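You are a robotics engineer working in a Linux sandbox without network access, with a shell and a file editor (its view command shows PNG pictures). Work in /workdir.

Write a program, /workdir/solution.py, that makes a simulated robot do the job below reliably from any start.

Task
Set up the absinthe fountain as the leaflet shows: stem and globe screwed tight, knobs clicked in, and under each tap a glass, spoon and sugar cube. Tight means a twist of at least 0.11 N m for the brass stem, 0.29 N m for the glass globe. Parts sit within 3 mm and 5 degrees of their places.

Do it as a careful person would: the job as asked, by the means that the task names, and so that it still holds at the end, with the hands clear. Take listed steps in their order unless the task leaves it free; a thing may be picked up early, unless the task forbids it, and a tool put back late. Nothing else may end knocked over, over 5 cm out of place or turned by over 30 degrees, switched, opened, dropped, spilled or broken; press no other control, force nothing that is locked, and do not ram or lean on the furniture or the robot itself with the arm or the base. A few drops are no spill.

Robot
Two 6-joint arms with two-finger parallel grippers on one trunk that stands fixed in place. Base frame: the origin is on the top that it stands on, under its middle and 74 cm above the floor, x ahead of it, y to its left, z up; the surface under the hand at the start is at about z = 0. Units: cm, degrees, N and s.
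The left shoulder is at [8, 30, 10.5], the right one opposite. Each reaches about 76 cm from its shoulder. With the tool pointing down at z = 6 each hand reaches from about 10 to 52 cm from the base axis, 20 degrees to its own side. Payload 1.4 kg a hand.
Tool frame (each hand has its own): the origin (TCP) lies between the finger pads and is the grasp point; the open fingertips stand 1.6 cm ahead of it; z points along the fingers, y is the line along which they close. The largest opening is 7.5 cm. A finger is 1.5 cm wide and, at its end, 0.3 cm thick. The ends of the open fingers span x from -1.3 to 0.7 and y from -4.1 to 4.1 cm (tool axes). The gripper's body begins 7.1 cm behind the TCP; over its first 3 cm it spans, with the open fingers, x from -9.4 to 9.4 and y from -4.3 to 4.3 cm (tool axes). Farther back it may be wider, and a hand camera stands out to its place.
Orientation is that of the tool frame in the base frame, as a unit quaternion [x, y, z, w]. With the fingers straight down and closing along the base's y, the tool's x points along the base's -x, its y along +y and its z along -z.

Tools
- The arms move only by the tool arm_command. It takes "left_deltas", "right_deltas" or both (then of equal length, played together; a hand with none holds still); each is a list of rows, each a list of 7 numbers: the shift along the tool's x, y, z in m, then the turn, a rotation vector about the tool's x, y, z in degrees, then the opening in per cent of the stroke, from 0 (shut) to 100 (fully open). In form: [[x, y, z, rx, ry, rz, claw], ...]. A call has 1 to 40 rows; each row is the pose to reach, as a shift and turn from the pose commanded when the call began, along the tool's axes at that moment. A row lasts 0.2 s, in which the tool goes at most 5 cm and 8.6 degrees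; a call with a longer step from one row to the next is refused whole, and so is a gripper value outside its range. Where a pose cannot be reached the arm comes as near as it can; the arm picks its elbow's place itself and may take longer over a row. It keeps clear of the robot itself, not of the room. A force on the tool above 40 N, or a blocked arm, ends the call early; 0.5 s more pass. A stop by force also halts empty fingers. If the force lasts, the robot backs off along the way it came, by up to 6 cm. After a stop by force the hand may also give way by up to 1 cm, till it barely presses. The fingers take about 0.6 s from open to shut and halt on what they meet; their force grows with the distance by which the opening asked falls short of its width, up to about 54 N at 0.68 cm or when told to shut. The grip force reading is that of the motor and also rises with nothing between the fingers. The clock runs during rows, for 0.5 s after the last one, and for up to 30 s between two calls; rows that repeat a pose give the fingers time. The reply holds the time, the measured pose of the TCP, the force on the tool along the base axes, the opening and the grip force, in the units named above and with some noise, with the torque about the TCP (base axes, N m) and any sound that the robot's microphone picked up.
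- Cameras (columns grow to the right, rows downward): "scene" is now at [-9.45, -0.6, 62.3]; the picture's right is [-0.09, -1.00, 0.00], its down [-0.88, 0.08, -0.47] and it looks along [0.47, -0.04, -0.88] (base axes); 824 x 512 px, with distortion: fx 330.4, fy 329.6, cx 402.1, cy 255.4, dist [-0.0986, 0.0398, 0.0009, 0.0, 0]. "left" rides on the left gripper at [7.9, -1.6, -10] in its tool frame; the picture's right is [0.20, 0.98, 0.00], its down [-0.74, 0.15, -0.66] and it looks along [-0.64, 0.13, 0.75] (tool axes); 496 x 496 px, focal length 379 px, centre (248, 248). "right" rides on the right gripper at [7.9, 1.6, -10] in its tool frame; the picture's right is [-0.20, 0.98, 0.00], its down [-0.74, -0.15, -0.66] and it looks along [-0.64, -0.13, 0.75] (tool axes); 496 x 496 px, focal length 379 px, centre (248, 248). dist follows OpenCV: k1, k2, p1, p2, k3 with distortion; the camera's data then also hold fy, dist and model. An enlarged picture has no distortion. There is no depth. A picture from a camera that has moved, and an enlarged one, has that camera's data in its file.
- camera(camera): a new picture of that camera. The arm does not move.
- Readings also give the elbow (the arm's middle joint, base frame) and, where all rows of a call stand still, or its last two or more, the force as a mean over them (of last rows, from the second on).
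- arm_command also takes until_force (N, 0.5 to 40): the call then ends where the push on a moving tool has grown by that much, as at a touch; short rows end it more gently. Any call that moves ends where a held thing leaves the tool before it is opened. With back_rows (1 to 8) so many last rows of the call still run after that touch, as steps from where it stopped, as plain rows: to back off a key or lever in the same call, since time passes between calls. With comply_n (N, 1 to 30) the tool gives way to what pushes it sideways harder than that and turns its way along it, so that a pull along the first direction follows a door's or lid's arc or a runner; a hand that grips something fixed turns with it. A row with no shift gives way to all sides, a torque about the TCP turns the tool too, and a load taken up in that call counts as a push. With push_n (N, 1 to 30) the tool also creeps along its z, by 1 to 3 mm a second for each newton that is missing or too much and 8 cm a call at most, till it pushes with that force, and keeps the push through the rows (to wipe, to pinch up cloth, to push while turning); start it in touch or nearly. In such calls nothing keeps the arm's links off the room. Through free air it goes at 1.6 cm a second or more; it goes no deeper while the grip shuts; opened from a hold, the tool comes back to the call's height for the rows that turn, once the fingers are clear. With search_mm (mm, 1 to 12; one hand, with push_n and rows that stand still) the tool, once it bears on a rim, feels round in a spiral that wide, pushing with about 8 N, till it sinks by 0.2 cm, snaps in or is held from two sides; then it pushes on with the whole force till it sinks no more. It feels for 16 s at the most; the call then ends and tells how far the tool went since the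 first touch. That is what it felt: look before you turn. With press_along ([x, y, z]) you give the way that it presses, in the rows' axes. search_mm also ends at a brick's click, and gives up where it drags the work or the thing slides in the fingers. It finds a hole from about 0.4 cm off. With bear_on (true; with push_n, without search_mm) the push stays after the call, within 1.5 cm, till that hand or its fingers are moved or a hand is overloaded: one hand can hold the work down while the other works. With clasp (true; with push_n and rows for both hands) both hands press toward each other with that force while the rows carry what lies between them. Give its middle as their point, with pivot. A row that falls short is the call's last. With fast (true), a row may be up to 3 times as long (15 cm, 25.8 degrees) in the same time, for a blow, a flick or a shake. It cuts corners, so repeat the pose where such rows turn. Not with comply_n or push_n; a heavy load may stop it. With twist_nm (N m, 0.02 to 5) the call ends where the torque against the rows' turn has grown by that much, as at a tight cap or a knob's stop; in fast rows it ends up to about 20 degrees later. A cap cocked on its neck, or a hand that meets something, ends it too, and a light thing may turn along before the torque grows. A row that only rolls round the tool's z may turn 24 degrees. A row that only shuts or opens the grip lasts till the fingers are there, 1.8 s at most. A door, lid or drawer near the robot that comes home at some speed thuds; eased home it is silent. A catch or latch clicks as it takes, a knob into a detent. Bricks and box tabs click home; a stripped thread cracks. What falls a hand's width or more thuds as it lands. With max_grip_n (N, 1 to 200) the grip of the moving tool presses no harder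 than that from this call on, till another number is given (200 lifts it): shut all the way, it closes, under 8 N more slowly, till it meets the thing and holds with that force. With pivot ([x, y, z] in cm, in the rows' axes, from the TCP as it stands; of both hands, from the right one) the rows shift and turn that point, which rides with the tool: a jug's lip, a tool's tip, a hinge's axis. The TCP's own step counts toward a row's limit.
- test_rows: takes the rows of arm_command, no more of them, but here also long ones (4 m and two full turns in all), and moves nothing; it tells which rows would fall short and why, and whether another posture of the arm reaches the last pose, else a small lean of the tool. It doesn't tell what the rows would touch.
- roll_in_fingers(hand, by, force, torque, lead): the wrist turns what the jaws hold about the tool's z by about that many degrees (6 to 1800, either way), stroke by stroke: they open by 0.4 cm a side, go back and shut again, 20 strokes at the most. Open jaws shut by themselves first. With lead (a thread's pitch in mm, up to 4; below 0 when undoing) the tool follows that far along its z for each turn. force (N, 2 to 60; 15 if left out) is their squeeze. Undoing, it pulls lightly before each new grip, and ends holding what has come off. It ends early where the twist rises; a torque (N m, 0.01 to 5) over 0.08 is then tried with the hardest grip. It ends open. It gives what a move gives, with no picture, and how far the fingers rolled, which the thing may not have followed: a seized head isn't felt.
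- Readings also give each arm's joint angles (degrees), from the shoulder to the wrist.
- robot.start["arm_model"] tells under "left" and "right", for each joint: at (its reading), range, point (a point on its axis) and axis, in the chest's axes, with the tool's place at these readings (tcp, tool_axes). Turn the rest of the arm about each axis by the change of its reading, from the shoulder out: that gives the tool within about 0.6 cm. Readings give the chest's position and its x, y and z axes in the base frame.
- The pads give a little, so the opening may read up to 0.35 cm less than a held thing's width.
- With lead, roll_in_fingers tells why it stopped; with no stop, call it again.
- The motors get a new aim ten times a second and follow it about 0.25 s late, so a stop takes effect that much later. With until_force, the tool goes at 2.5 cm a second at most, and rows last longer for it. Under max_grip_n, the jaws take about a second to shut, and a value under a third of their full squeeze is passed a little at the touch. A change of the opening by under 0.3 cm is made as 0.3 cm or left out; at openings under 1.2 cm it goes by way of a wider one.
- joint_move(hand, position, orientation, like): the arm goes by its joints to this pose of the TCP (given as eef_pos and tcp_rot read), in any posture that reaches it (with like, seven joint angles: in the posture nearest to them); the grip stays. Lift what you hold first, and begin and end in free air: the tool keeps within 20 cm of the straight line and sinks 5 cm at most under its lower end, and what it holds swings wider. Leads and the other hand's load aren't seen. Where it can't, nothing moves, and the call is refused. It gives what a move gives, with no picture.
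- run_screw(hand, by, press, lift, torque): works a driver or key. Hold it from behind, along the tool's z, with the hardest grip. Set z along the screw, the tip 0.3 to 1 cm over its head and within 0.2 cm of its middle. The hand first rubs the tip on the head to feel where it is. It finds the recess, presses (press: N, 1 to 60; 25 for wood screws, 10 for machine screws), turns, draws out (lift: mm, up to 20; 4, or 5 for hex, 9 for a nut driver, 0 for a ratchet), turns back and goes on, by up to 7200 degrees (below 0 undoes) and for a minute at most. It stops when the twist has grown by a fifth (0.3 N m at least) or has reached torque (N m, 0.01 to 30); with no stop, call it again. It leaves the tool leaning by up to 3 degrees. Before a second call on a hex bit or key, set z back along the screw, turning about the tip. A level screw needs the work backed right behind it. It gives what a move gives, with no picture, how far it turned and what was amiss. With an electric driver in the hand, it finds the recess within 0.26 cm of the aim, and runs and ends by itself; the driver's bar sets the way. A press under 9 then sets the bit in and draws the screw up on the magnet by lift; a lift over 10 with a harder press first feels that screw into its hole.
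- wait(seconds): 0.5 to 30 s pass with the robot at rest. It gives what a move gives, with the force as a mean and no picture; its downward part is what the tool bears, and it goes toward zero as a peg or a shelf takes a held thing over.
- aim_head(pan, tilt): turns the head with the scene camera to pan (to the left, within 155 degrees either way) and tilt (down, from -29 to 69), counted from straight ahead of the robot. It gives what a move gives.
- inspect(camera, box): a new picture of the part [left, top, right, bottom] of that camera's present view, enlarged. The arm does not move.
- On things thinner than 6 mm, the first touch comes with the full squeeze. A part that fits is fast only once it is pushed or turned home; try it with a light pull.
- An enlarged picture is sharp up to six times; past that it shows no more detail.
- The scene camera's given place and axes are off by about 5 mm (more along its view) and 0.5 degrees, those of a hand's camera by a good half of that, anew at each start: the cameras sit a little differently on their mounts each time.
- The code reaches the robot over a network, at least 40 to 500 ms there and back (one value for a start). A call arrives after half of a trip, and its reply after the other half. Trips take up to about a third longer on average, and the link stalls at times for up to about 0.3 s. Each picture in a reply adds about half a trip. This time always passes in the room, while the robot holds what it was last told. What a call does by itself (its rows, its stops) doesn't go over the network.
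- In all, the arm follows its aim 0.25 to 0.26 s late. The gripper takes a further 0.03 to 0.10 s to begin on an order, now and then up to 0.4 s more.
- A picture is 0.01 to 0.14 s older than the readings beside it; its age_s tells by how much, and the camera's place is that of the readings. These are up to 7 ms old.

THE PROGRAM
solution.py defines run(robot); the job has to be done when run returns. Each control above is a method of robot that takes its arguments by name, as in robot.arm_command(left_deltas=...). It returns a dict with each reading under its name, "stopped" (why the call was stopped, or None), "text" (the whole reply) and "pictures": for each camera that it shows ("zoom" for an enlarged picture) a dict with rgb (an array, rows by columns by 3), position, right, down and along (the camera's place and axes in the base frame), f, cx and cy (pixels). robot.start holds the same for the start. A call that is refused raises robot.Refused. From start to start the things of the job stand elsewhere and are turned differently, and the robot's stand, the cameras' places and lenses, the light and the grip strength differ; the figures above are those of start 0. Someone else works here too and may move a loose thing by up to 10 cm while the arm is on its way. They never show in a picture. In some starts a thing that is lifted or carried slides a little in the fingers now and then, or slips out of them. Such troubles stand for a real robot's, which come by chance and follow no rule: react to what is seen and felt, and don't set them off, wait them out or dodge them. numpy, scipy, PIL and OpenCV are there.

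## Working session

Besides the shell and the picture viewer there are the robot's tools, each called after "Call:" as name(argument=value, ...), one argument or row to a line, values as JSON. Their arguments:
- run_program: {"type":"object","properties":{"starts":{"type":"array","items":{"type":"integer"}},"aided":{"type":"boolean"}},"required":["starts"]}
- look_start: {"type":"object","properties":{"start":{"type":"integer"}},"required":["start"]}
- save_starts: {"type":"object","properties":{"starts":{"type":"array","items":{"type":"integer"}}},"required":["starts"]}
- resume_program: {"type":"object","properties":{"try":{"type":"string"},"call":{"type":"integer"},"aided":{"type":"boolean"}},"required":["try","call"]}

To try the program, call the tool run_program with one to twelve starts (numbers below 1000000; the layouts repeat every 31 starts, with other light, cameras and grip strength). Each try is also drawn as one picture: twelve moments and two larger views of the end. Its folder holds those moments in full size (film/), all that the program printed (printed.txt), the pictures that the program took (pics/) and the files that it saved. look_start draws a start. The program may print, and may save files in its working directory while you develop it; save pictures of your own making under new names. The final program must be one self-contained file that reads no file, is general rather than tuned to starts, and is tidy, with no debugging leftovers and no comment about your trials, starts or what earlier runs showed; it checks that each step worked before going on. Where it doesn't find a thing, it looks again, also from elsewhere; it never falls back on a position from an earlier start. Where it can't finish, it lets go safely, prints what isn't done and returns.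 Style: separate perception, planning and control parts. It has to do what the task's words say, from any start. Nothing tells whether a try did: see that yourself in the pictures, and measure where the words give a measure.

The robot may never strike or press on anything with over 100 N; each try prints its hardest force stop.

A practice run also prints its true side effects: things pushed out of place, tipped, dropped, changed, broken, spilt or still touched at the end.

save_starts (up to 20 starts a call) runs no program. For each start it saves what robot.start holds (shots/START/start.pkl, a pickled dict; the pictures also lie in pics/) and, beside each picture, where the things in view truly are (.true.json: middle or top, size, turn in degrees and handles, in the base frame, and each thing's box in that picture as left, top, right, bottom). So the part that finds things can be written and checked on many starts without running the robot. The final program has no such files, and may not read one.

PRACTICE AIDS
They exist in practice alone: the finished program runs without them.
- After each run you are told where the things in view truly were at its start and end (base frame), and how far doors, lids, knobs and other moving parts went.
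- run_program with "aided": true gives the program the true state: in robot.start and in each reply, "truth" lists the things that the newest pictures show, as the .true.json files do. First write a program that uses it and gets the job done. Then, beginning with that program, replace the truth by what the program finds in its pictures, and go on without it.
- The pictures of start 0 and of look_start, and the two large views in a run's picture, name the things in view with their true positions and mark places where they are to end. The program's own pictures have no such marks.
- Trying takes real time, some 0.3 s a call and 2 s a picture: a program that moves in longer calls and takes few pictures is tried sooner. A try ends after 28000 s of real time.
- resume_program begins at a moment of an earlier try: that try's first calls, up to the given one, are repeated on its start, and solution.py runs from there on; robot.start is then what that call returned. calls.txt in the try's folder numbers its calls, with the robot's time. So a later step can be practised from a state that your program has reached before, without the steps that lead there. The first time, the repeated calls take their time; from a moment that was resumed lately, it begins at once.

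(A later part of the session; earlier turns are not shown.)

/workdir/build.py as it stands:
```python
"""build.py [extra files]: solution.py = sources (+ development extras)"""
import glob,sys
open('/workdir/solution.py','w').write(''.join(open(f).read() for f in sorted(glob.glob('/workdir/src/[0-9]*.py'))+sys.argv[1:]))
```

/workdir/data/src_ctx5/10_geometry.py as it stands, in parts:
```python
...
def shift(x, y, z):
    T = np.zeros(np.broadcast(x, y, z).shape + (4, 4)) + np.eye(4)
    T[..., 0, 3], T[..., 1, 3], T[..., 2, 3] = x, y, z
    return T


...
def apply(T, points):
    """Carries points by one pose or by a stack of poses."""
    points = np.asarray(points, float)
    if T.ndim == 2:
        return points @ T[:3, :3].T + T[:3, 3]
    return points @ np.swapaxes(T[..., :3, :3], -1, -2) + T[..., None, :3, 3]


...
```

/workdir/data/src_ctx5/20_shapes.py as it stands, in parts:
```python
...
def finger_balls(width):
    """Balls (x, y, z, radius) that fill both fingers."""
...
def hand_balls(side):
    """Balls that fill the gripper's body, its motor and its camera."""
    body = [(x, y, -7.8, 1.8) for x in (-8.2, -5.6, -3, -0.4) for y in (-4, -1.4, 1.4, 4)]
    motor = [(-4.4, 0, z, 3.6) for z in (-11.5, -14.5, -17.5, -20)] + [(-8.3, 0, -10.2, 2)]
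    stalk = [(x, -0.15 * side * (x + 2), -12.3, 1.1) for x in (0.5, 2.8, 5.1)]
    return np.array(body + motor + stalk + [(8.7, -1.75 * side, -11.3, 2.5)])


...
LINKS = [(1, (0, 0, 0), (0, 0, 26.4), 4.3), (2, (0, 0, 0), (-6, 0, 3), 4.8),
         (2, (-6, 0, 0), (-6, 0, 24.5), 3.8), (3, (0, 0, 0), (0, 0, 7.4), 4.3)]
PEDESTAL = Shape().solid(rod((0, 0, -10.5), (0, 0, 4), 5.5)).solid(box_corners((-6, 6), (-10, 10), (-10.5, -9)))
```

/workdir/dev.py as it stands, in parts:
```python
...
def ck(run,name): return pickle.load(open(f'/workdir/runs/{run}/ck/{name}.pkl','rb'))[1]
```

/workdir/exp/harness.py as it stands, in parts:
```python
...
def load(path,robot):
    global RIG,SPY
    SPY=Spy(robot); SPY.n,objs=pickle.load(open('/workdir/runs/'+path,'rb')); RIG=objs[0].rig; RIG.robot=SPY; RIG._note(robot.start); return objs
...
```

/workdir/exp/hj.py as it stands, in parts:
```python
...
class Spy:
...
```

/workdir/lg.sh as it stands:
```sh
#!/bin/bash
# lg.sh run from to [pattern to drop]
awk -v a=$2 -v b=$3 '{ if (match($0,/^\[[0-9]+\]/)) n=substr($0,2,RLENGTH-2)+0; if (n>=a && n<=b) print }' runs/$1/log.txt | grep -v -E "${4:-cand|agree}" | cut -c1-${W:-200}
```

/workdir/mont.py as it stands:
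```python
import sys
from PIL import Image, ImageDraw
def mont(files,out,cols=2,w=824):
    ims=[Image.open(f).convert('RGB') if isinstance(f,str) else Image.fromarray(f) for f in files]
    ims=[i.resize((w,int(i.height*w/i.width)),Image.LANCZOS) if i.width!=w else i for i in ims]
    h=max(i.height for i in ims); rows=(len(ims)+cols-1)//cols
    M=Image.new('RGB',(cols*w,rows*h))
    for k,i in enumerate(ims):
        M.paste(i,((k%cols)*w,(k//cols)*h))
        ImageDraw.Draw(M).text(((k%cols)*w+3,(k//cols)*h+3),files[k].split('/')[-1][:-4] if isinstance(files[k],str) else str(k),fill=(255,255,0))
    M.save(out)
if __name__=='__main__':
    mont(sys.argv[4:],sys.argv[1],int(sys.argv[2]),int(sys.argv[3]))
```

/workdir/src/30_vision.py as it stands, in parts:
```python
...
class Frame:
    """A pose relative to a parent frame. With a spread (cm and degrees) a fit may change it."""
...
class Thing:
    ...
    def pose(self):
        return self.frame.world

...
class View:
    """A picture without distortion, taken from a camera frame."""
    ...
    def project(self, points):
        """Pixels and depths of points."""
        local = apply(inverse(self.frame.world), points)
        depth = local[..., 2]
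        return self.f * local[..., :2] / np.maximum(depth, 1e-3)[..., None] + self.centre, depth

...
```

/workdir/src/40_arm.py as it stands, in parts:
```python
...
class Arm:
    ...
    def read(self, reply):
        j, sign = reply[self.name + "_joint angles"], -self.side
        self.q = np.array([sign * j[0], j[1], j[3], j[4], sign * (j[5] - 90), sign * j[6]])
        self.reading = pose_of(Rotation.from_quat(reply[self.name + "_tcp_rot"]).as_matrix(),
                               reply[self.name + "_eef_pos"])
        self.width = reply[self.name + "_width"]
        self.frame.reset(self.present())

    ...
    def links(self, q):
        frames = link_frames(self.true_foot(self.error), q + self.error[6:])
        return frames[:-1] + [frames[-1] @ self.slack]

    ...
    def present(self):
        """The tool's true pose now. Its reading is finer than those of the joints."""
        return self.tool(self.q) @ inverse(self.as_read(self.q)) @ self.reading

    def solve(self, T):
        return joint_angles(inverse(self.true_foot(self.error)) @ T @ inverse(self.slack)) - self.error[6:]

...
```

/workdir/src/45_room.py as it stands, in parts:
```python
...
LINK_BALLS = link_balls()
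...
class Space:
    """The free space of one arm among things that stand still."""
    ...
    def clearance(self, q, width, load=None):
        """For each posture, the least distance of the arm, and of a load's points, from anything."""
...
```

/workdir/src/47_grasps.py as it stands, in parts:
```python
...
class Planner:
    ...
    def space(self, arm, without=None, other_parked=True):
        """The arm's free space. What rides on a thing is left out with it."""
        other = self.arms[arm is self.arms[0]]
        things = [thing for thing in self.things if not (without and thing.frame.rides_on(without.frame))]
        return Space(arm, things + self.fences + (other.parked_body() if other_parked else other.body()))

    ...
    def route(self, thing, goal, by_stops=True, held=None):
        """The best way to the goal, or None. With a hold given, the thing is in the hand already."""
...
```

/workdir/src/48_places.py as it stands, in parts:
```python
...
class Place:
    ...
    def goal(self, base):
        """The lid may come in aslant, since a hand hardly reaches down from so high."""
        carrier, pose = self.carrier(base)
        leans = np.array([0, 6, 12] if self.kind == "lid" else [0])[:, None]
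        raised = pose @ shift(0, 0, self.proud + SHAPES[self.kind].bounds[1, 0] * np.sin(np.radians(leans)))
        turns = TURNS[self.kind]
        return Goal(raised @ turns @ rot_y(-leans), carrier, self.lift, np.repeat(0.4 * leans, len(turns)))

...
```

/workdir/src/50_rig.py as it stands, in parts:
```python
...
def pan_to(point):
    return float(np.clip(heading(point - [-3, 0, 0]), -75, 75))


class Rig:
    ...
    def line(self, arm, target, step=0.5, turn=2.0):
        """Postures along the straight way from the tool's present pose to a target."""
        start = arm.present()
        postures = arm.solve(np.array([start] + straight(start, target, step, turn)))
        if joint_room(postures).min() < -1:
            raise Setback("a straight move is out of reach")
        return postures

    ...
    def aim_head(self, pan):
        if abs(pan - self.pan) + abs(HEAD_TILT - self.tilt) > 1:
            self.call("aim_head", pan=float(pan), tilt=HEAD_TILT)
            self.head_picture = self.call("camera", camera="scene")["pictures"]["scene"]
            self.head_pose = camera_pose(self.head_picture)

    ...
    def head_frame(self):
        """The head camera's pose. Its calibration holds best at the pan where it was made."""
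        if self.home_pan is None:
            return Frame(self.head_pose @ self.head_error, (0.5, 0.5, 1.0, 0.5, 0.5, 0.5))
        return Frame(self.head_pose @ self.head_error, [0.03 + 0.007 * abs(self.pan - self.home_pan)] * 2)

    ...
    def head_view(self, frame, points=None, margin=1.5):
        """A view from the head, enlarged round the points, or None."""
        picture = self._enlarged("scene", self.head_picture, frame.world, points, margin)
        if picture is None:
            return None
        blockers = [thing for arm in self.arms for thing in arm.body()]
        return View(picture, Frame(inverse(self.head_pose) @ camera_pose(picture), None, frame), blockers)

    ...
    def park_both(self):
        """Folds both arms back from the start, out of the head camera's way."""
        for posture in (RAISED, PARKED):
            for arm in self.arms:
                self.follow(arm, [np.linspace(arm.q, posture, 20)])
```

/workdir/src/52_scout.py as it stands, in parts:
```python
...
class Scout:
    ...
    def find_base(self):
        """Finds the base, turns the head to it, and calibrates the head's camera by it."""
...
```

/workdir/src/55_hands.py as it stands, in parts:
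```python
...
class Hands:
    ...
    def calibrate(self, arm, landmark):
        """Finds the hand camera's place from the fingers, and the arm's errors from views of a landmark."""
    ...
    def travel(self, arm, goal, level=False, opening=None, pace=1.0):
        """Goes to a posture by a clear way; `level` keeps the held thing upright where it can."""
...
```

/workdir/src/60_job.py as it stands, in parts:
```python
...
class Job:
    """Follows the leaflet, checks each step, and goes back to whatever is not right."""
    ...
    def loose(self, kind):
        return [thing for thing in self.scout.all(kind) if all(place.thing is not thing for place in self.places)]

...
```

View /workdir/pics/m.png

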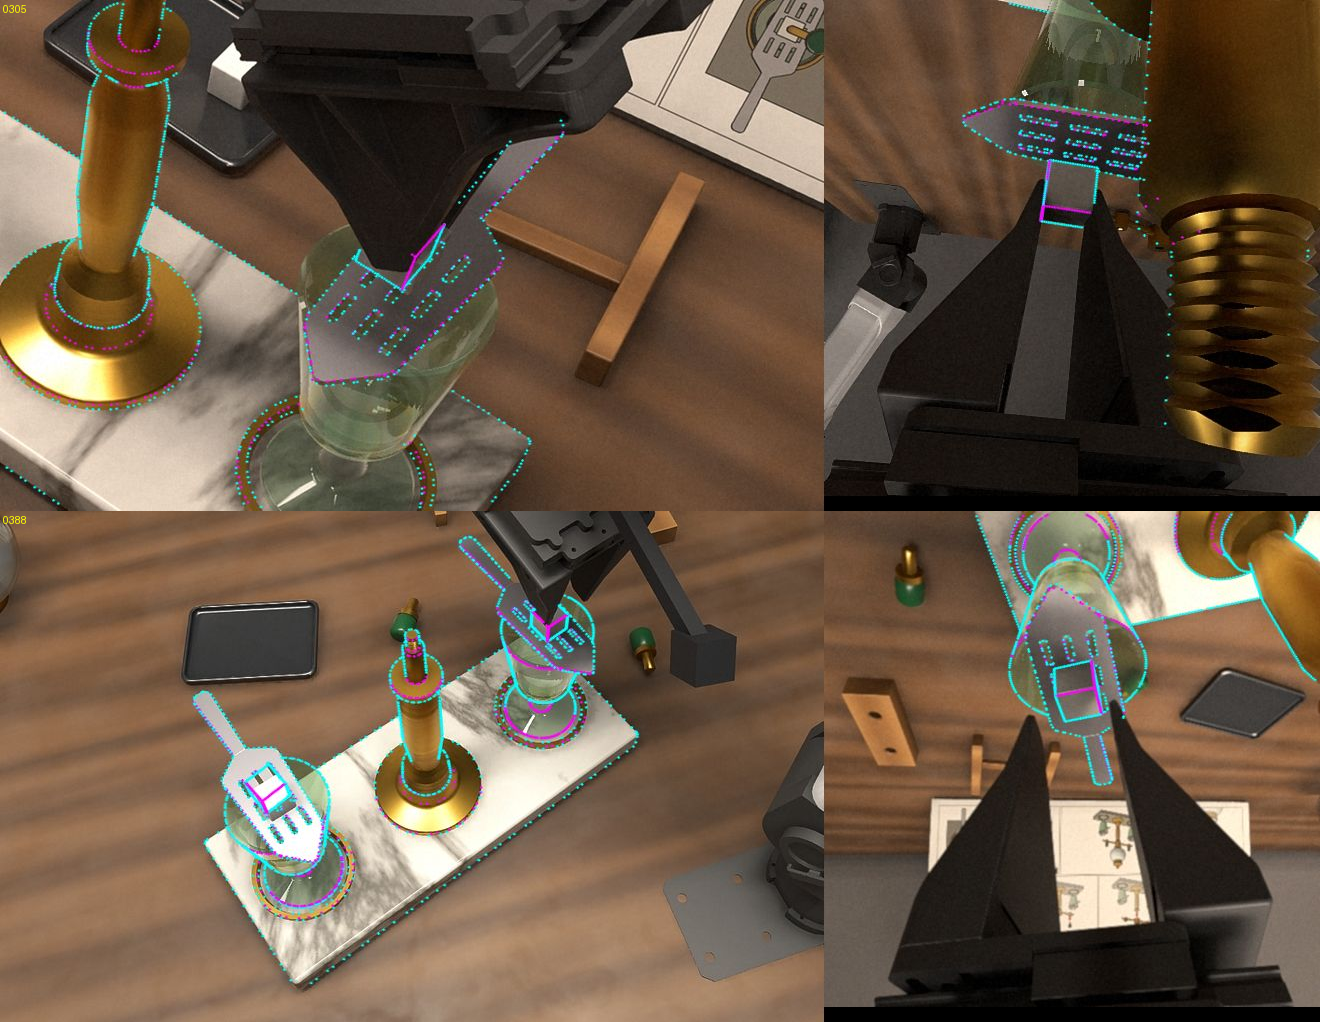

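```bash
cd /workdir && W=230 ./lg.sh 042_start2 443 464 'agree'; W=250 ./lg.sh 042_start2 556 581 'cand|agree|ease'; grep -A3 -E "^(62[0-9]|63[0-2]) " runs/042_start2/calls.txt | head -3; python - <<'EOF'
from mont import mont
mont(['runs/042_start2/fits/0575.jpg','runs/042_start2/fits/0584.jpg'],'pics/m.png',1,1100)
EOF
ls runs/042_start2/fits | tail -12
```

```text
[443]    fit 1.3s base 0.81/0.84 mv 0.03,0.2; stem 0.67/0.66 mv 0.03,0.2; glass 0.67/0.00 mv 0.04,0.2; glass 0.70/0.72 mv 0.05,0.2; spoon 0.79/0.00 mv 0.03,0.2; spoon 0.71/0.68 mv 0.03,0.1; cube 0.78/0.00 mv 0.04,0.8; cube 0.00/0.
[443]
        REVIEW
        stem [0.03 0.02 0.02]0.5 TRUE [0.   0.   0.05]t0
        glass [-0.02 -0.04 -0.03]0.3 TRUE [-0.02 -0.09 -0.05]t0
        glass [ 0.1  -0.07 -0.03]0.5 TRUE [ 0.12  0.09 -0.05]t0
        spoon [0.03 0.01 0.03]0.3 TRUE [ 0.05 -0.11  0.03]0.0t0
        spoon [ 0.04 -0.05  0.01]0.3 TRUE [-0.01 -0.05  0.03]0.0t0
        cube [-0.01  0.04  0.03]1.2 TRUE [-0.02 -0.09  0.03]0.0t0
        cube [-0.   -0.09 -0.01]1.3 TRUE [-0.08  0.08  0.03]0.0t0
[443] == PLACE crossarm cpu 75
[443] park right
[443] take crossarm[ 26.7 -20.5   1.5] left tilt 34 at [0.4 0.4 3.4]
[443] reach crossarm[ 26.7 -20.5   1.5] left tilt 34 at [0.4 0.4 3.4] 
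[448]    fit 0.4s crossarm 0.72/0.79 mv 0.07,0.2; tool [ 0.12  0.04  0.13 -0.07  0.27  0.12]
[459]    fit 0.4s crossarm 0.70/0.80 mv 0.09,0.4; tool [ 0.01  0.   -0.    0.05  0.11  0.1 ]
[459]    fit 0.2s crossarm 0.71/0.80 mv 0.02,0.1;
[459] carry left goal[31.3 11.7 16.2]
[460] stopped: stopped in row 6 (left hand): the held thing left the tool; the commanded pose is now the measured one
[460]   ^ at fill>insert>bring>carry>travel>follow>rows
[460] SETBACK the left arm was stopped: stopped in row 6 (left hand): the held thing left the tool; the commanded pose is now the measured one
[460] let_go left
[462] == PLACE crossarm cpu 76
[462] look again ['crossarm']
[464]    cand crossarm 0.87 [ 28.8 -19.9   1.5]
[464] still missing []
[464] park right
[464] take crossarm[ 28.8 -19.9   1.5] left tilt 34 at [0.4 0.4 3.4]
[464] reach crossarm[ 28.8 -19.9   1.5] left tilt 34 at [0.4 0.4 3.4] 
[557]    fit 0.5s base 0.85/0.00 mv 0.01,0.0; stem 0.74/0.69 mv 0.02,0.1; crossarm 0.63/0.76 mv 0.02,0.1; knob 0.71/0.75 mv 0.05,0.1; tool [-0.02  0.07 -0.17 -0.22  0.15 -0.28]
[565] NOTE ['heard: snap']
[568] let_go left
[572]    fit 1.8s base 0.81/0.87 mv 0.02,0.1; stem 0.67/0.71 mv 0.08,0.1; glass 0.70/0.77 mv 0.02,0.4; glass 0.71/0.00 mv 0.02,0.1; spoon 0.75/0.74 mv 0.01,0.3; spoon 0.72/0.00 mv 0.05,0.1; cube 0.76/0.82 mv 0.02,0.5; cube 0.55/0.00 mv 0.04,0.2; cros
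[572]
        REVIEW
        stem [ 0.01  0.   -0.04]0.5 TRUE [0.   0.   0.05]t0
        glass [-0.04 -0.01 -0.02]0.4 TRUE [-0.02 -0.09 -0.05]t0
        glass [ 0.09 -0.05 -0.03]0.4 TRUE [ 0.12  0.09 -0.05]t0
        spoon [0.   0.02 0.03]0.1 TRUE [ 0.05 -0.11  0.03]0.0t0
        spoon [ 0.03 -0.04  0.  ]0.2 TRUE [-0.01 -0.05  0.03]0.0t0
        cube [-0.05  0.06  0.04]1.2 TRUE [-0.02 -0.09  0.03]0.0t0
        cube [-0.08 -0.   -0.01]0.4 TRUE [-0.08  0.08  0.03]0.0t0
        crossarm [0.04 0.04 0.06]1.0 TRUE [ 0.1   0.01 -0.05]-1.0t0
        knob [0.04 0.15 0.06]0.0 TRUE [ 0.08  0.08 -0.05]t0
[572] == PLACE knob cpu 90
[572] park right
[572] take knob[17.2 14.4  0.9] left tilt 86 at [-1.   0.   2.8]
[572] reach knob[17.2 14.4  0.9] left tilt 86 at [-1.   0.   2.8] 
[573] NOTE ['the left forearm leant on something, up to 4 N']
[575]    fit 0.3s knob 0.84/0.85 mv 0.03,0.3; tool [-0.19 -0.07 -0.12  0.04 -0.31 -0.03]
[576] NOTE ['the left forearm leant on something, up to 12 N']
[577] NOTE ['the left forearm leant on something, up to 26 N']
[578] NOTE ['the left forearm leant on something, up to 37 N', 'hardest press of base, trunk or arm so far: 37 N']
[579] stopped: stopped in row 2 (left hand): the arm was blocked (forearm on something outside); the commanded pose is now the measured one
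[579] NOTE ['the left forearm leant on something, up to 45 N', 'hardest press of base, trunk or arm so far: 44 N']
[579]   ^ at fill>insert>bring>take>reach>glide>rows
[579] SETBACK the left arm was stopped: stopped in row 2 (left hand): the arm was blocked (forearm on something outside); the commanded pose is now the measured one
[579] let_go left
[580] NOTE ['hardest press of base, trunk or arm so far: 44 N']
[581] NOTE ['hardest press of base, trunk or arm so far: 44 N']
[581] == PLACE knob cpu 91
[581] park right
[581] take knob[17.2 14.4  0.9] left tilt 86 at [-1.   0.   2.8]
[581] reach knob[17.2 14.4  0.9] left tilt 86 at [-1.   0.   2.8] 
620 1149.5 s camera
621 1151.9 s arm_command
622 1154.2 s arm_command
0532.jpg
0539.jpg
0557.jpg
0572.jpg
0575.jpg
0584.jpg
0593.jpg
0602.jpg
0611.jpg
0620.jpg
0629.jpg
0637.jpg
```

```bash
cd /workdir && python - <<'EOF'
from mont import mont
import glob
f=sorted(glob.glob('runs/042_start2/film/*'));print(f[-4:])
mont([f[-3],'runs/042_start2/fits/0575.jpg'],'pics/m.png',2,760)
EOF
PYTHONPATH=.:exp python - <<'EOF'
from dev import *
J=ck('042_start2','0579x'); a=J.rig.arms[0]; print(a.q, a.present()[:3,3]); fr=a.links(a.q); print([f[:3,3] for f in fr])
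S=J.planner.space(a)
for t in S.things: 
    c=Space(a,[t]).clearance(a.q,a.width)[0]
    if c<3: print(t.kind,t.middle,c)
EOF
```

```text
['runs/042_start2/film/08_743s.png', 'runs/042_start2/film/09_898s.png', 'runs/042_start2/film/10_1000s.png', 'runs/042_start2/film/11_1194s.png']Traceback (most recent call last):
  File "<stdin>", line 1, in <module>
  File "/workdir/dev.py", line 6, in <module>
    exec(compile(open(_f).read(),_f,'exec'),globals())
    ~~~~^^^^^^^^^^^^^^^^^^^^^^^^^^^^^^^^^^^^^^^^^^^^^^
  File "/workdir/src/00_head.py", line 14, in <module>
    import cv2
ModuleNotFoundError: No module named 'cv2'
```

View /workdir/pics/m.png

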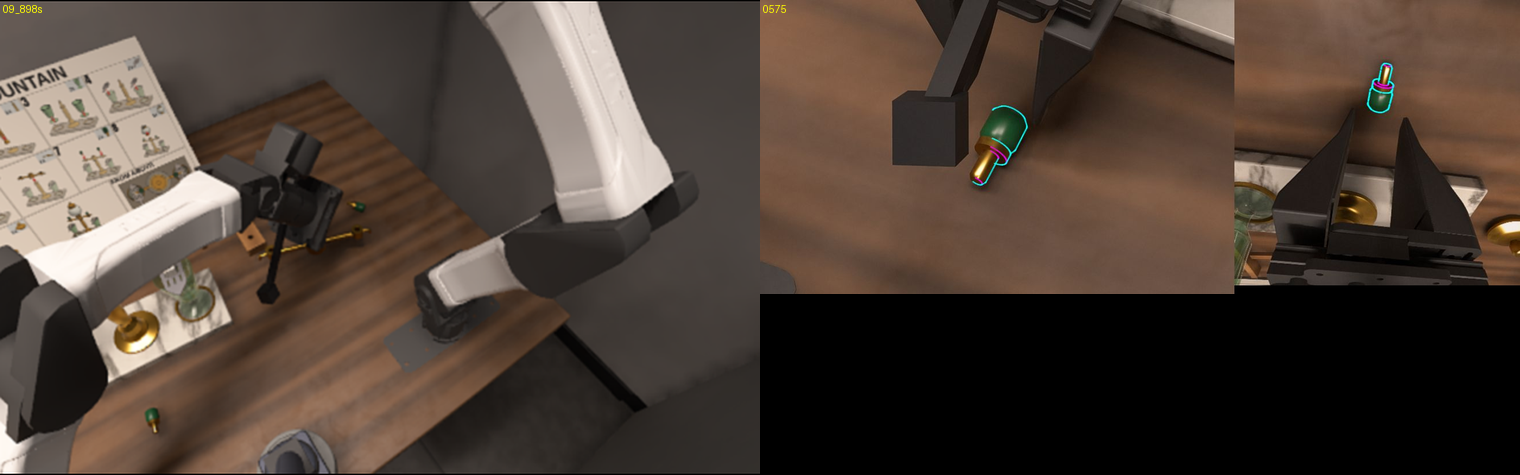

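```bash
cd /workdir && cat > py <<'EOF'
#!/bin/bash
PYTHONPATH=$PYTHONPATH:/workdir:/workdir/exp exec python "$@"
EOF
chmod +x py; ./py - <<'EOF'
from dev import *
J=ck('042_start2','0579x'); a=J.rig.arms[0]; print(a.q, a.present()[:3,3]); fr=a.links(a.q); print([f[:3,3] for f in fr])
S=J.planner.space(a)
for t in S.things: 
    c=Space(a,[t]).clearance(a.q,a.width)[0]
    if c<3: print(t.kind,t.middle,c)
print(Space(a,[]).clearance(a.q,a.width))
mont(['runs/042_start2/film/11_1194s.png'],'pics/m.png',1,824)
EOF
```

```text
[-45.7  -2.9 127.3  46.3   0.8 -31.7] [20.96 11.59  3.7 ]
[array([ 6.49, 30.78, 10.38]), array([ 7.92, 29.37, 10.4 ]), array([ 6.65, 29.91, 36.77]), array([23.52, 13.46, 27.76]), array([24.25, 12.93, 20.42]), array([24.25, 12.93, 20.42]), array([20.99, 11.57,  3.7 ])]
base [31.32 11.72  2.7 ] 1.8969808440750129
leaflet [64.74 10.88 13.25] 1.8969808440750129
dish [47.09 15.89  0.4 ] 1.8969808440750129
block [ 40.37 -11.56   1.  ] 1.8969808440750129
globe [48.21 46.3   5.6 ] 1.8969808440750129
stem [31.32 11.73 12.11] -0.3085236524468886
lid [35.3  32.93  1.9 ] 1.8969808440750129
spoon [33.06  1.8  12.3 ] 1.8969808440750129
spoon [34.34 21.39 12.27] 1.8969808440750129
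cube [30.65  1.9  13.21] 1.8969808440750129
cube [31.93 21.42 13.16] 1.8969808440750129
knob [30.71  4.29 19.11] 1.8969808440750129
knob [17.18 14.38  0.86] 1.729468526516415
rest [46.03  0.59  0.81] 1.8969808440750129
glass [30.72  1.9   7.12] 1.3797850961767788
glass [31.98 21.59  7.12] 1.8969808440750129
crossarm [31.29 11.77 17.81] 0.1400599888790346
fence [135.5   0.   95. ] 1.8969808440750129
fence [-114.    0.   95.] 1.8969808440750129
fence [   0.   -131.64   95.  ] 1.8969808440750129
fence [  0.   141.67  95.  ] 1.8969808440750129
palm [ 18.59 -29.71  63.45] 1.8969808440750129
lens mount [ 26.55 -28.09  59.66] 1.8969808440750129
fingers [ 26.35 -29.79  71.91] 1.8969808440750129
link [  1.78 -30.09  23.07] 1.8969808440750129
link [ -4.25 -29.99  38.41] 1.8969808440750129
link [  2.45 -29.89  47.34] 1.8969808440750129
link [ 14.36 -29.76  57.78] 1.8969808440750129
pedestal [  6.   -30.     7.25] 1.8969808440750129
pole [-5.93  0.   35.  ] 1.8969808440750129
[1.9]
```

View /workdir/runs/042_start2/film/10_1000s.png

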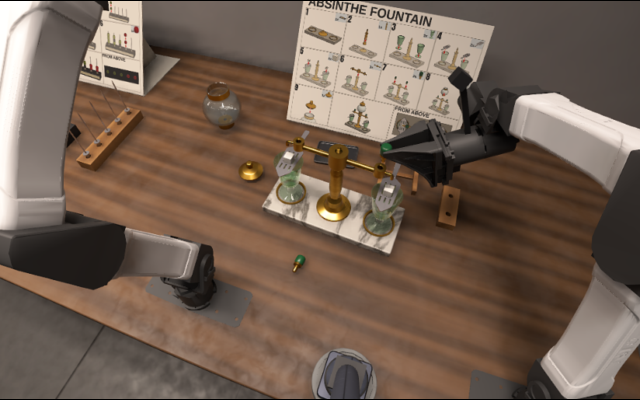

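```bash
cd /workdir && ./py - <<'EOF'
from dev import *
J=ck('042_start2','0572'); a=J.rig.arms[0]; th=J.loose('knob')[0]; p=[p for p in J.places if p.kind=='knob' and not p.thing][0]
r=J.planner.route(th,p.goal(J.base)); h=r.hold
for b in(3,1.5,0):
    T=th.pose@h.grasp@shift(0,0,-b); q=a.solve(T); fr=a.links(q); print(q,T[:3,3],T[:3,2],[f[:3,3] for f in fr[2:5]])
    print([(t.kind,round(float(c),2)) for t in J.things if t is not th for c in Space(a,[t]).clearance(q,3.2) if c<Space(a,[]).clearance(q,3.2)[0]-.01])
EOF
cat runs/042_start2/pics/574_zoom.json | head -c 600; ls runs/042_start2/pics | tail -20 | tr '\n' ' '
```

```text
[-44.72  -1.74 124.46  58.57   1.42 -31.47] [18.43 14.26  4.9 ] [-0.08  0.01 -1.  ] [array([ 7.01, 29.58, 36.87]), array([24.3 , 13.25, 28.47]), array([24.05, 13.68, 21.08])]
[('stem', 0.73), ('spoon', 1.56), ('cube', 3.06), ('glass', 1.47), ('crossarm', 0.98)]
[-44.96  -0.68 127.06  54.89   1.44 -31.71] [18.31 14.27  3.4 ] [-0.08  0.01 -1.  ] [array([ 7.35, 29.23, 36.88]), array([24.18, 13.26, 26.97]), array([23.94, 13.69, 19.59])]
[('stem', 0.94), ('spoon', 1.66), ('glass', 1.77), ('crossarm', 1.18)]
[-45.2    0.62 129.5   51.13   1.46 -31.95] [18.19 14.29  1.91] [-0.08  0.01 -1.  ] [array([ 7.78, 28.81, 36.88]), array([24.06, 13.27, 25.47]), array([23.82, 13.7 , 18.09])]
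[]
{"position": [-10.4, -4.85, 63.17], "right": [-0.6549, -0.7557, 0.0], "down": [-0.6194, 0.5367, -0.573], "along": [0.433, -0.3753, -0.8196], "f": 2705.1, "cx": 717.8, "cy": 494.8, "age_s": 0.053}652_zoom.json 652_zoom.png 653_left.json 653_left.png 661_zoom.json 661_zoom.png 662_left.json 662_left.png 670_zoom.json 670_zoom.png 671_left.json 671_left.png 679_zoom.json 679_zoom.png 680_left.json 680_left.png 688_zoom.json 688_zoom.png 689_left.json 689_left.png 
```

```bash
cd /workdir && cat > exp/w1.py <<'EOF'
def run(robot):
    global SPY,JOB
    SPY=Spy(robot); JOB=J=Job(SPY); rig=J.rig; rig.park_both(); J.scout.find_base(); arm=rig.arms[1]; J.hands.calibrate(arm,J.base); out=[]
    for q in ([40,10,80,60,0,0],[70,20,60,80,0,0],[70,20,60,10,0,0],[30,5,90,0,60,0],[30,5,90,0,-60,0],[50,-10,110,40,0,90],[50,20,90,-70,0,0],[85,35,40,85,0,-90]):
        q=np.array(q,float)
        try: J.hands.travel(arm,q)
        except Setback as e: print(q,e); continue
        fr=arm.links(arm.q); rig.aim_head(pan_to(fr[4][:3,3])); F=Frame(rig.head_frame().pose); V=rig.head_view(F,np.array([f[:3,3] for f in fr[3:]]),9)
        if V: out.append((V.rgb,V.frame.world,V.f,V.centre,fr))
    pickle.dump(out,open('wrist.pkl','wb'))
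EOF
python build.py exp/hj.py exp/w1.py
```

```text
(no output)
```

Call:
run_program(
  starts=[3],
  aided=true,
)

```text
start 3: the program ran to its end; ended at 87 s after 50 calls; force stops 0; side effects: none; picture: runs/043_start3/film.png
truly, at the start (base frame, cm): marble base middle [32.7, -6.1, 2.6], turned -89.0 degrees; brass crossarm middle [34.8, -46.6, 1.5], turned 7.0 degrees; brass lid middle [36.7, 31.8, 1.9], turned 31.0 degrees; absinthe glass middle [25.1, 15.1, 5.0], turned 17.0 degrees; slotted spoon middle [42.9, -18.2, 1.7], turned 5.0 degrees; sugar cube middle [44.8, -0.2, 1.2], turned -83.0 degrees; absinthe glass middle [25.8, 34.2, 5.0], turned 7.0 degrees; slotted spoon middle [48.7, -17.7, 1.7], turned 5.0 degrees; sugar cube middle [45.8, -4.5, 1.2], turned -73.0 degrees; brass stem middle [22.6, -20.9, 1.5], turned 87.0 degrees; green tap knob middle [15.5, -10.3, 0.9], turned -121.0 degrees; green tap knob middle [26.3, -35.9, 0.9], turned -55.0 degrees; glass globe middle [45.7, 15.4, 5.6], turned 15.0 degrees; small wooden block middle [40.5, -31.5, 1.0], turned 0.0 degrees; spoon rest middle [45.7, -16.6, 0.8], turned -85.0 degrees; pick block middle [33.5, 51.0, 1.3], turned 0.0 degrees
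truly, at the end (base frame, cm): marble base middle [32.7, -6.1, 2.6], turned -89.0 degrees; brass lid middle [36.7, 31.8, 1.9], turned 31.0 degrees; absinthe glass middle [25.1, 15.1, 5.0], turned 17.0 degrees; absinthe glass middle [25.8, 34.2, 5.0], turned 7.0 degrees; brass stem middle [22.6, -20.9, 1.5], turned 87.0 degrees; green tap knob middle [15.5, -10.3, 0.9], turned -121.0 degrees; glass globe middle [45.7, 15.4, 5.6], turned 15.0 degrees; cocktail pick middle [25.5, 51.0, 6.9], turned 90.0 degrees; cocktail pick middle [29.5, 51.0, 6.9], turned 90.0 degrees; cocktail pick middle [33.5, 51.0, 6.9], turned 90.0 degrees; pick block middle [33.5, 51.0, 1.3], turned 0.0 degrees; cocktail pick middle [37.5, 51.0, 6.9], turned 90.0 degrees
```

```bash
cd /workdir && cat > exp/w2.py <<'EOF'
from dev import *
D=pickle.load(open('runs/043_start3/wrist.pkl','rb')); ims=[]
for rgb,W,f,c,fr in D:
    im=(255*(rgb/255.)**.6).astype(np.uint8); V=View(dict(rgb=rgb,f=f,cx=c[0],cy=c[1]),Frame(W))
    B=[(apply(fr[-1],hand_balls(-1)[:,:3]),hand_balls(-1)[:,3])]+[(apply(fr[l],cs),r) for l,cs,r in LINK_BALLS[2:]]
    m=np.zeros(im.shape[:2],np.uint8)
    for P,R in B:
        px,d=V.project(P)
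        for p,dd,r in zip(px,d,R):
            if dd>3: cv2.circle(m,tuple(p.astype(int)),int(f*r/dd),255,-1)
    im[cv2.morphologyEx(m,cv2.MORPH_GRADIENT,np.ones((3,3)))>0]=(0,255,0)
    for k in(3,4):
        for ax,col in zip(np.eye(3),[(255,0,0),(0,200,0),(0,0,255)]):
            p=V.project(apply(fr[k],[[0,0,0],5*ax]))[0].astype(int); cv2.line(im,tuple(p[0]),tuple(p[1]),col,2)
    ims.append(im)
mont(ims,'pics/m.png',2,700)
EOF
./py exp/w2.py
```

```text
(no output)
```

View /workdir/pics/m.png

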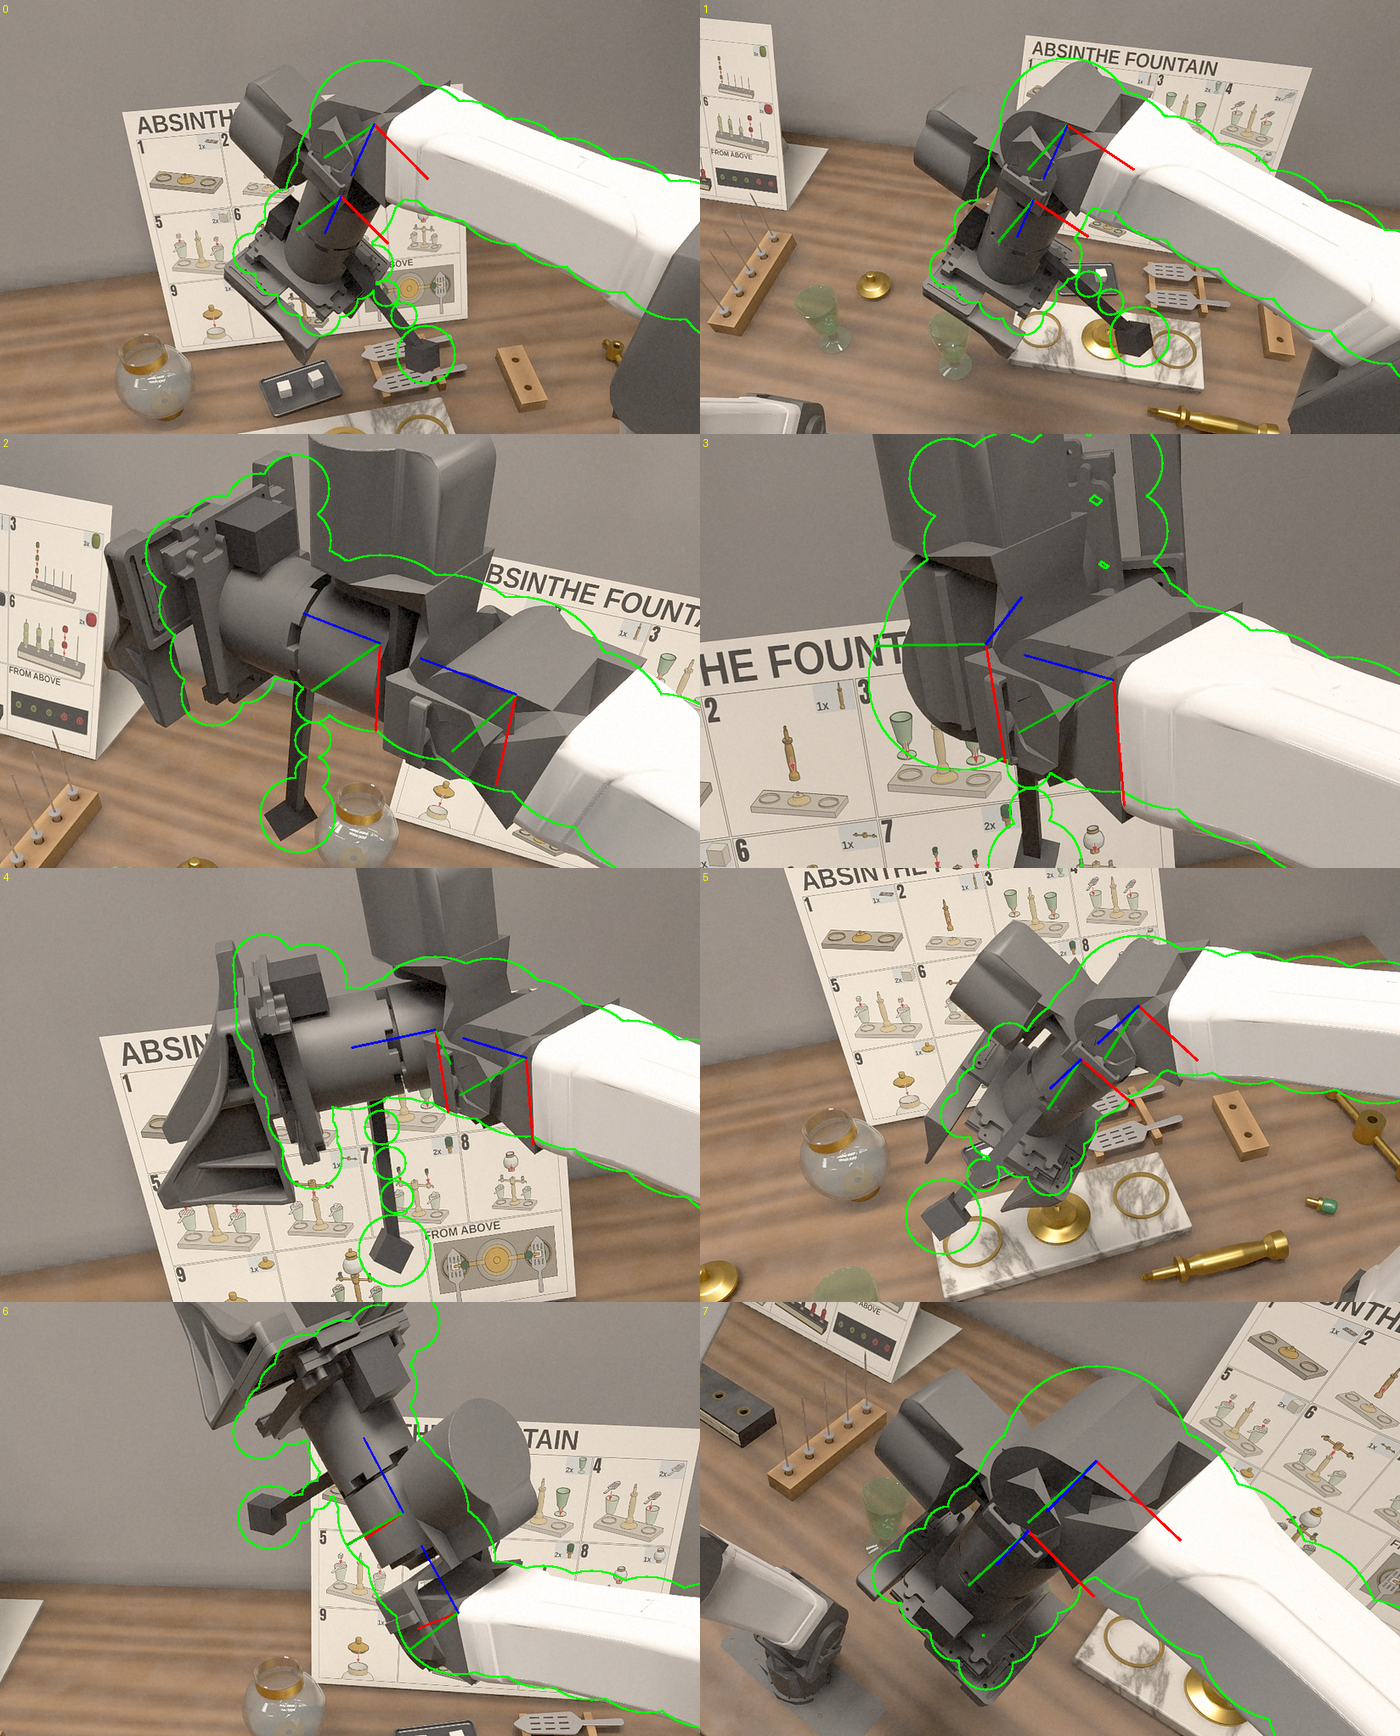

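```bash
cd /workdir && python - <<'EOF'
def sub(path,a,b):
    s=open(path).read(); assert s.count(a)==1,(path,a); open(path,'w').write(s.replace(a,b))
sub('src/20_shapes.py',"(3, (0, 0, 0), (0, 0, 7.4), 4.3)]","(3, (0, 0, 0), (0, 0, 7.4), 4.3), (3, (-4.5, 0, 6.6), (-8, 0, 7), 4.1)]")
sub('exp/w2.py',"+[(apply(fr[l]","+[(apply(fr[-1],finger_balls(7.5)[:,:3]),finger_balls(7.5)[:,3])]+[(apply(fr[l]")
sub('exp/w2.py',"2,700)","3,500)")
EOF
./py exp/w2.py
```

```text
(no output)
```

View /workdir/pics/m.png

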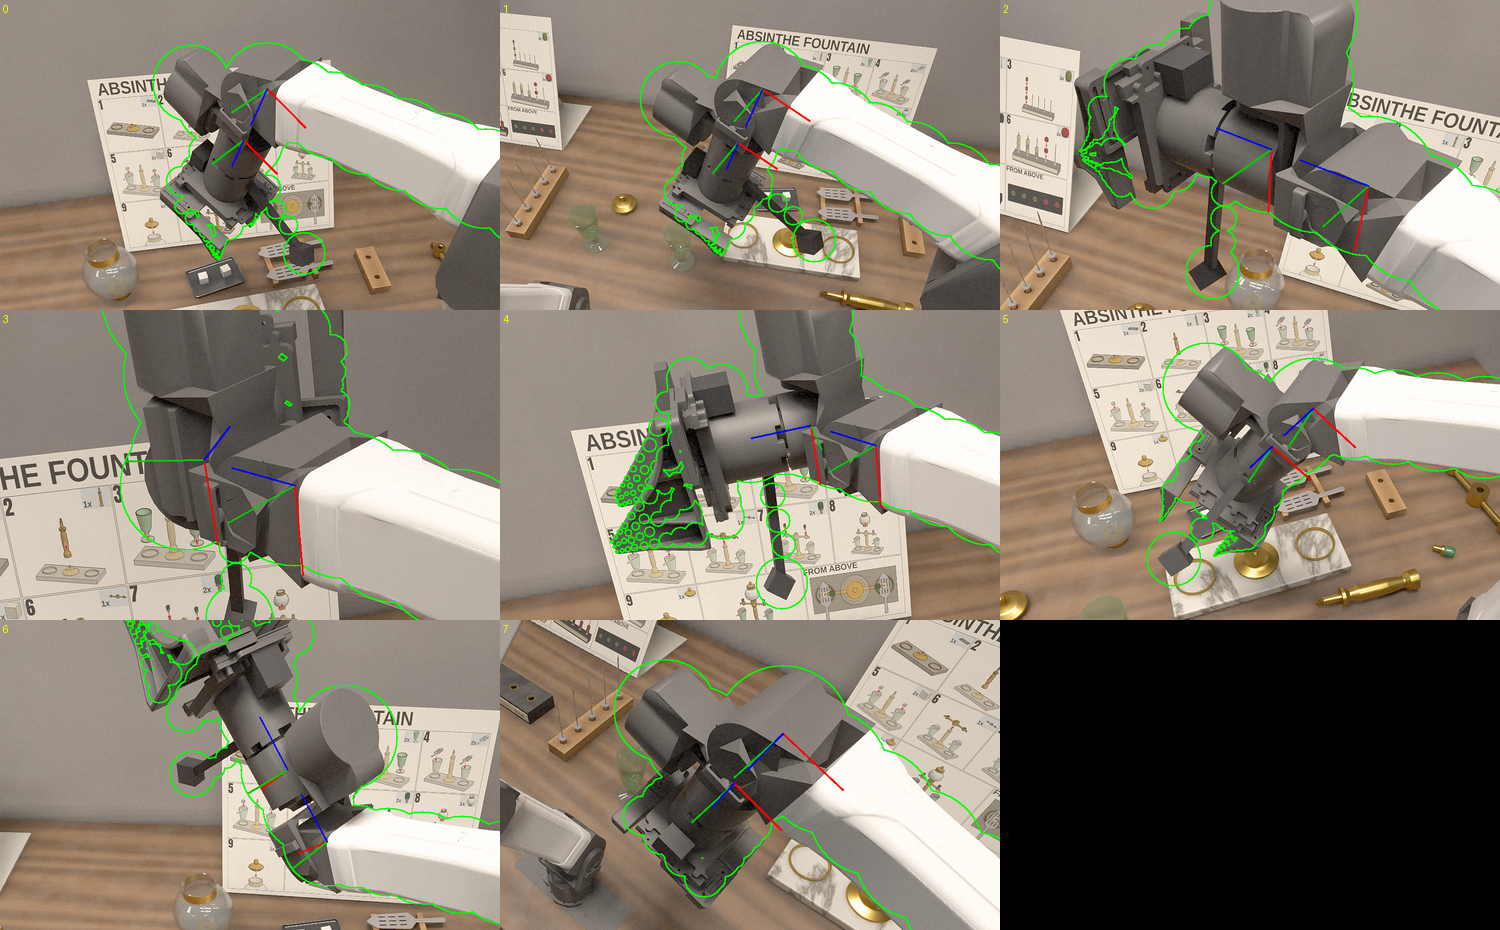

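```bash
cd /workdir; ls; wc -l src/*; ls runs | tail -20; cat build.py; cat py; cat lg.sh
```

```text
build.py
data
dev.py
exp
lg.sh
mont.py
pics
py
runs
shots
show_truth.py
solution.py
src
start0
    18 src/00_head.py
    99 src/10_geometry.py
   395 src/20_shapes.py
   338 src/30_vision.py
   162 src/35_search.py
   153 src/40_arm.py
   146 src/45_room.py
   272 src/47_grasps.py
   116 src/48_places.py
   204 src/50_rig.py
   145 src/52_scout.py
   323 src/55_hands.py
   227 src/60_job.py
    87 src/kin0.py
  2685 total
035_start3
036_start3
037_start3
038_start3
039_start0
039_start11
039_start6
040_start0
040_start11
040_start4
040_start6
041_start0
041_start3
042_start0
042_start1
042_start2
042_start3
042_start4
042_start5
043_start3
"""build.py [extra files]: solution.py = sources (+ development extras)"""
import glob,sys
open('/workdir/solution.py','w').write(''.join(open(f).read() for f in sorted(glob.glob('/workdir/src/[0-9]*.py'))+sys.argv[1:]))
#!/bin/bash
PYTHONPATH=$PYTHONPATH:/workdir:/workdir/exp exec python "$@"
#!/bin/bash
# lg.sh run from to [pattern to drop]
awk -v a=$2 -v b=$3 '{ if (match($0,/^\[[0-9]+\]/)) n=substr($0,2,RLENGTH-2)+0; if (n>=a && n<=b) print }' runs/$1/log.txt | grep -v -E "${4:-cand|agree}" | cut -c1-${W:-200}
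```

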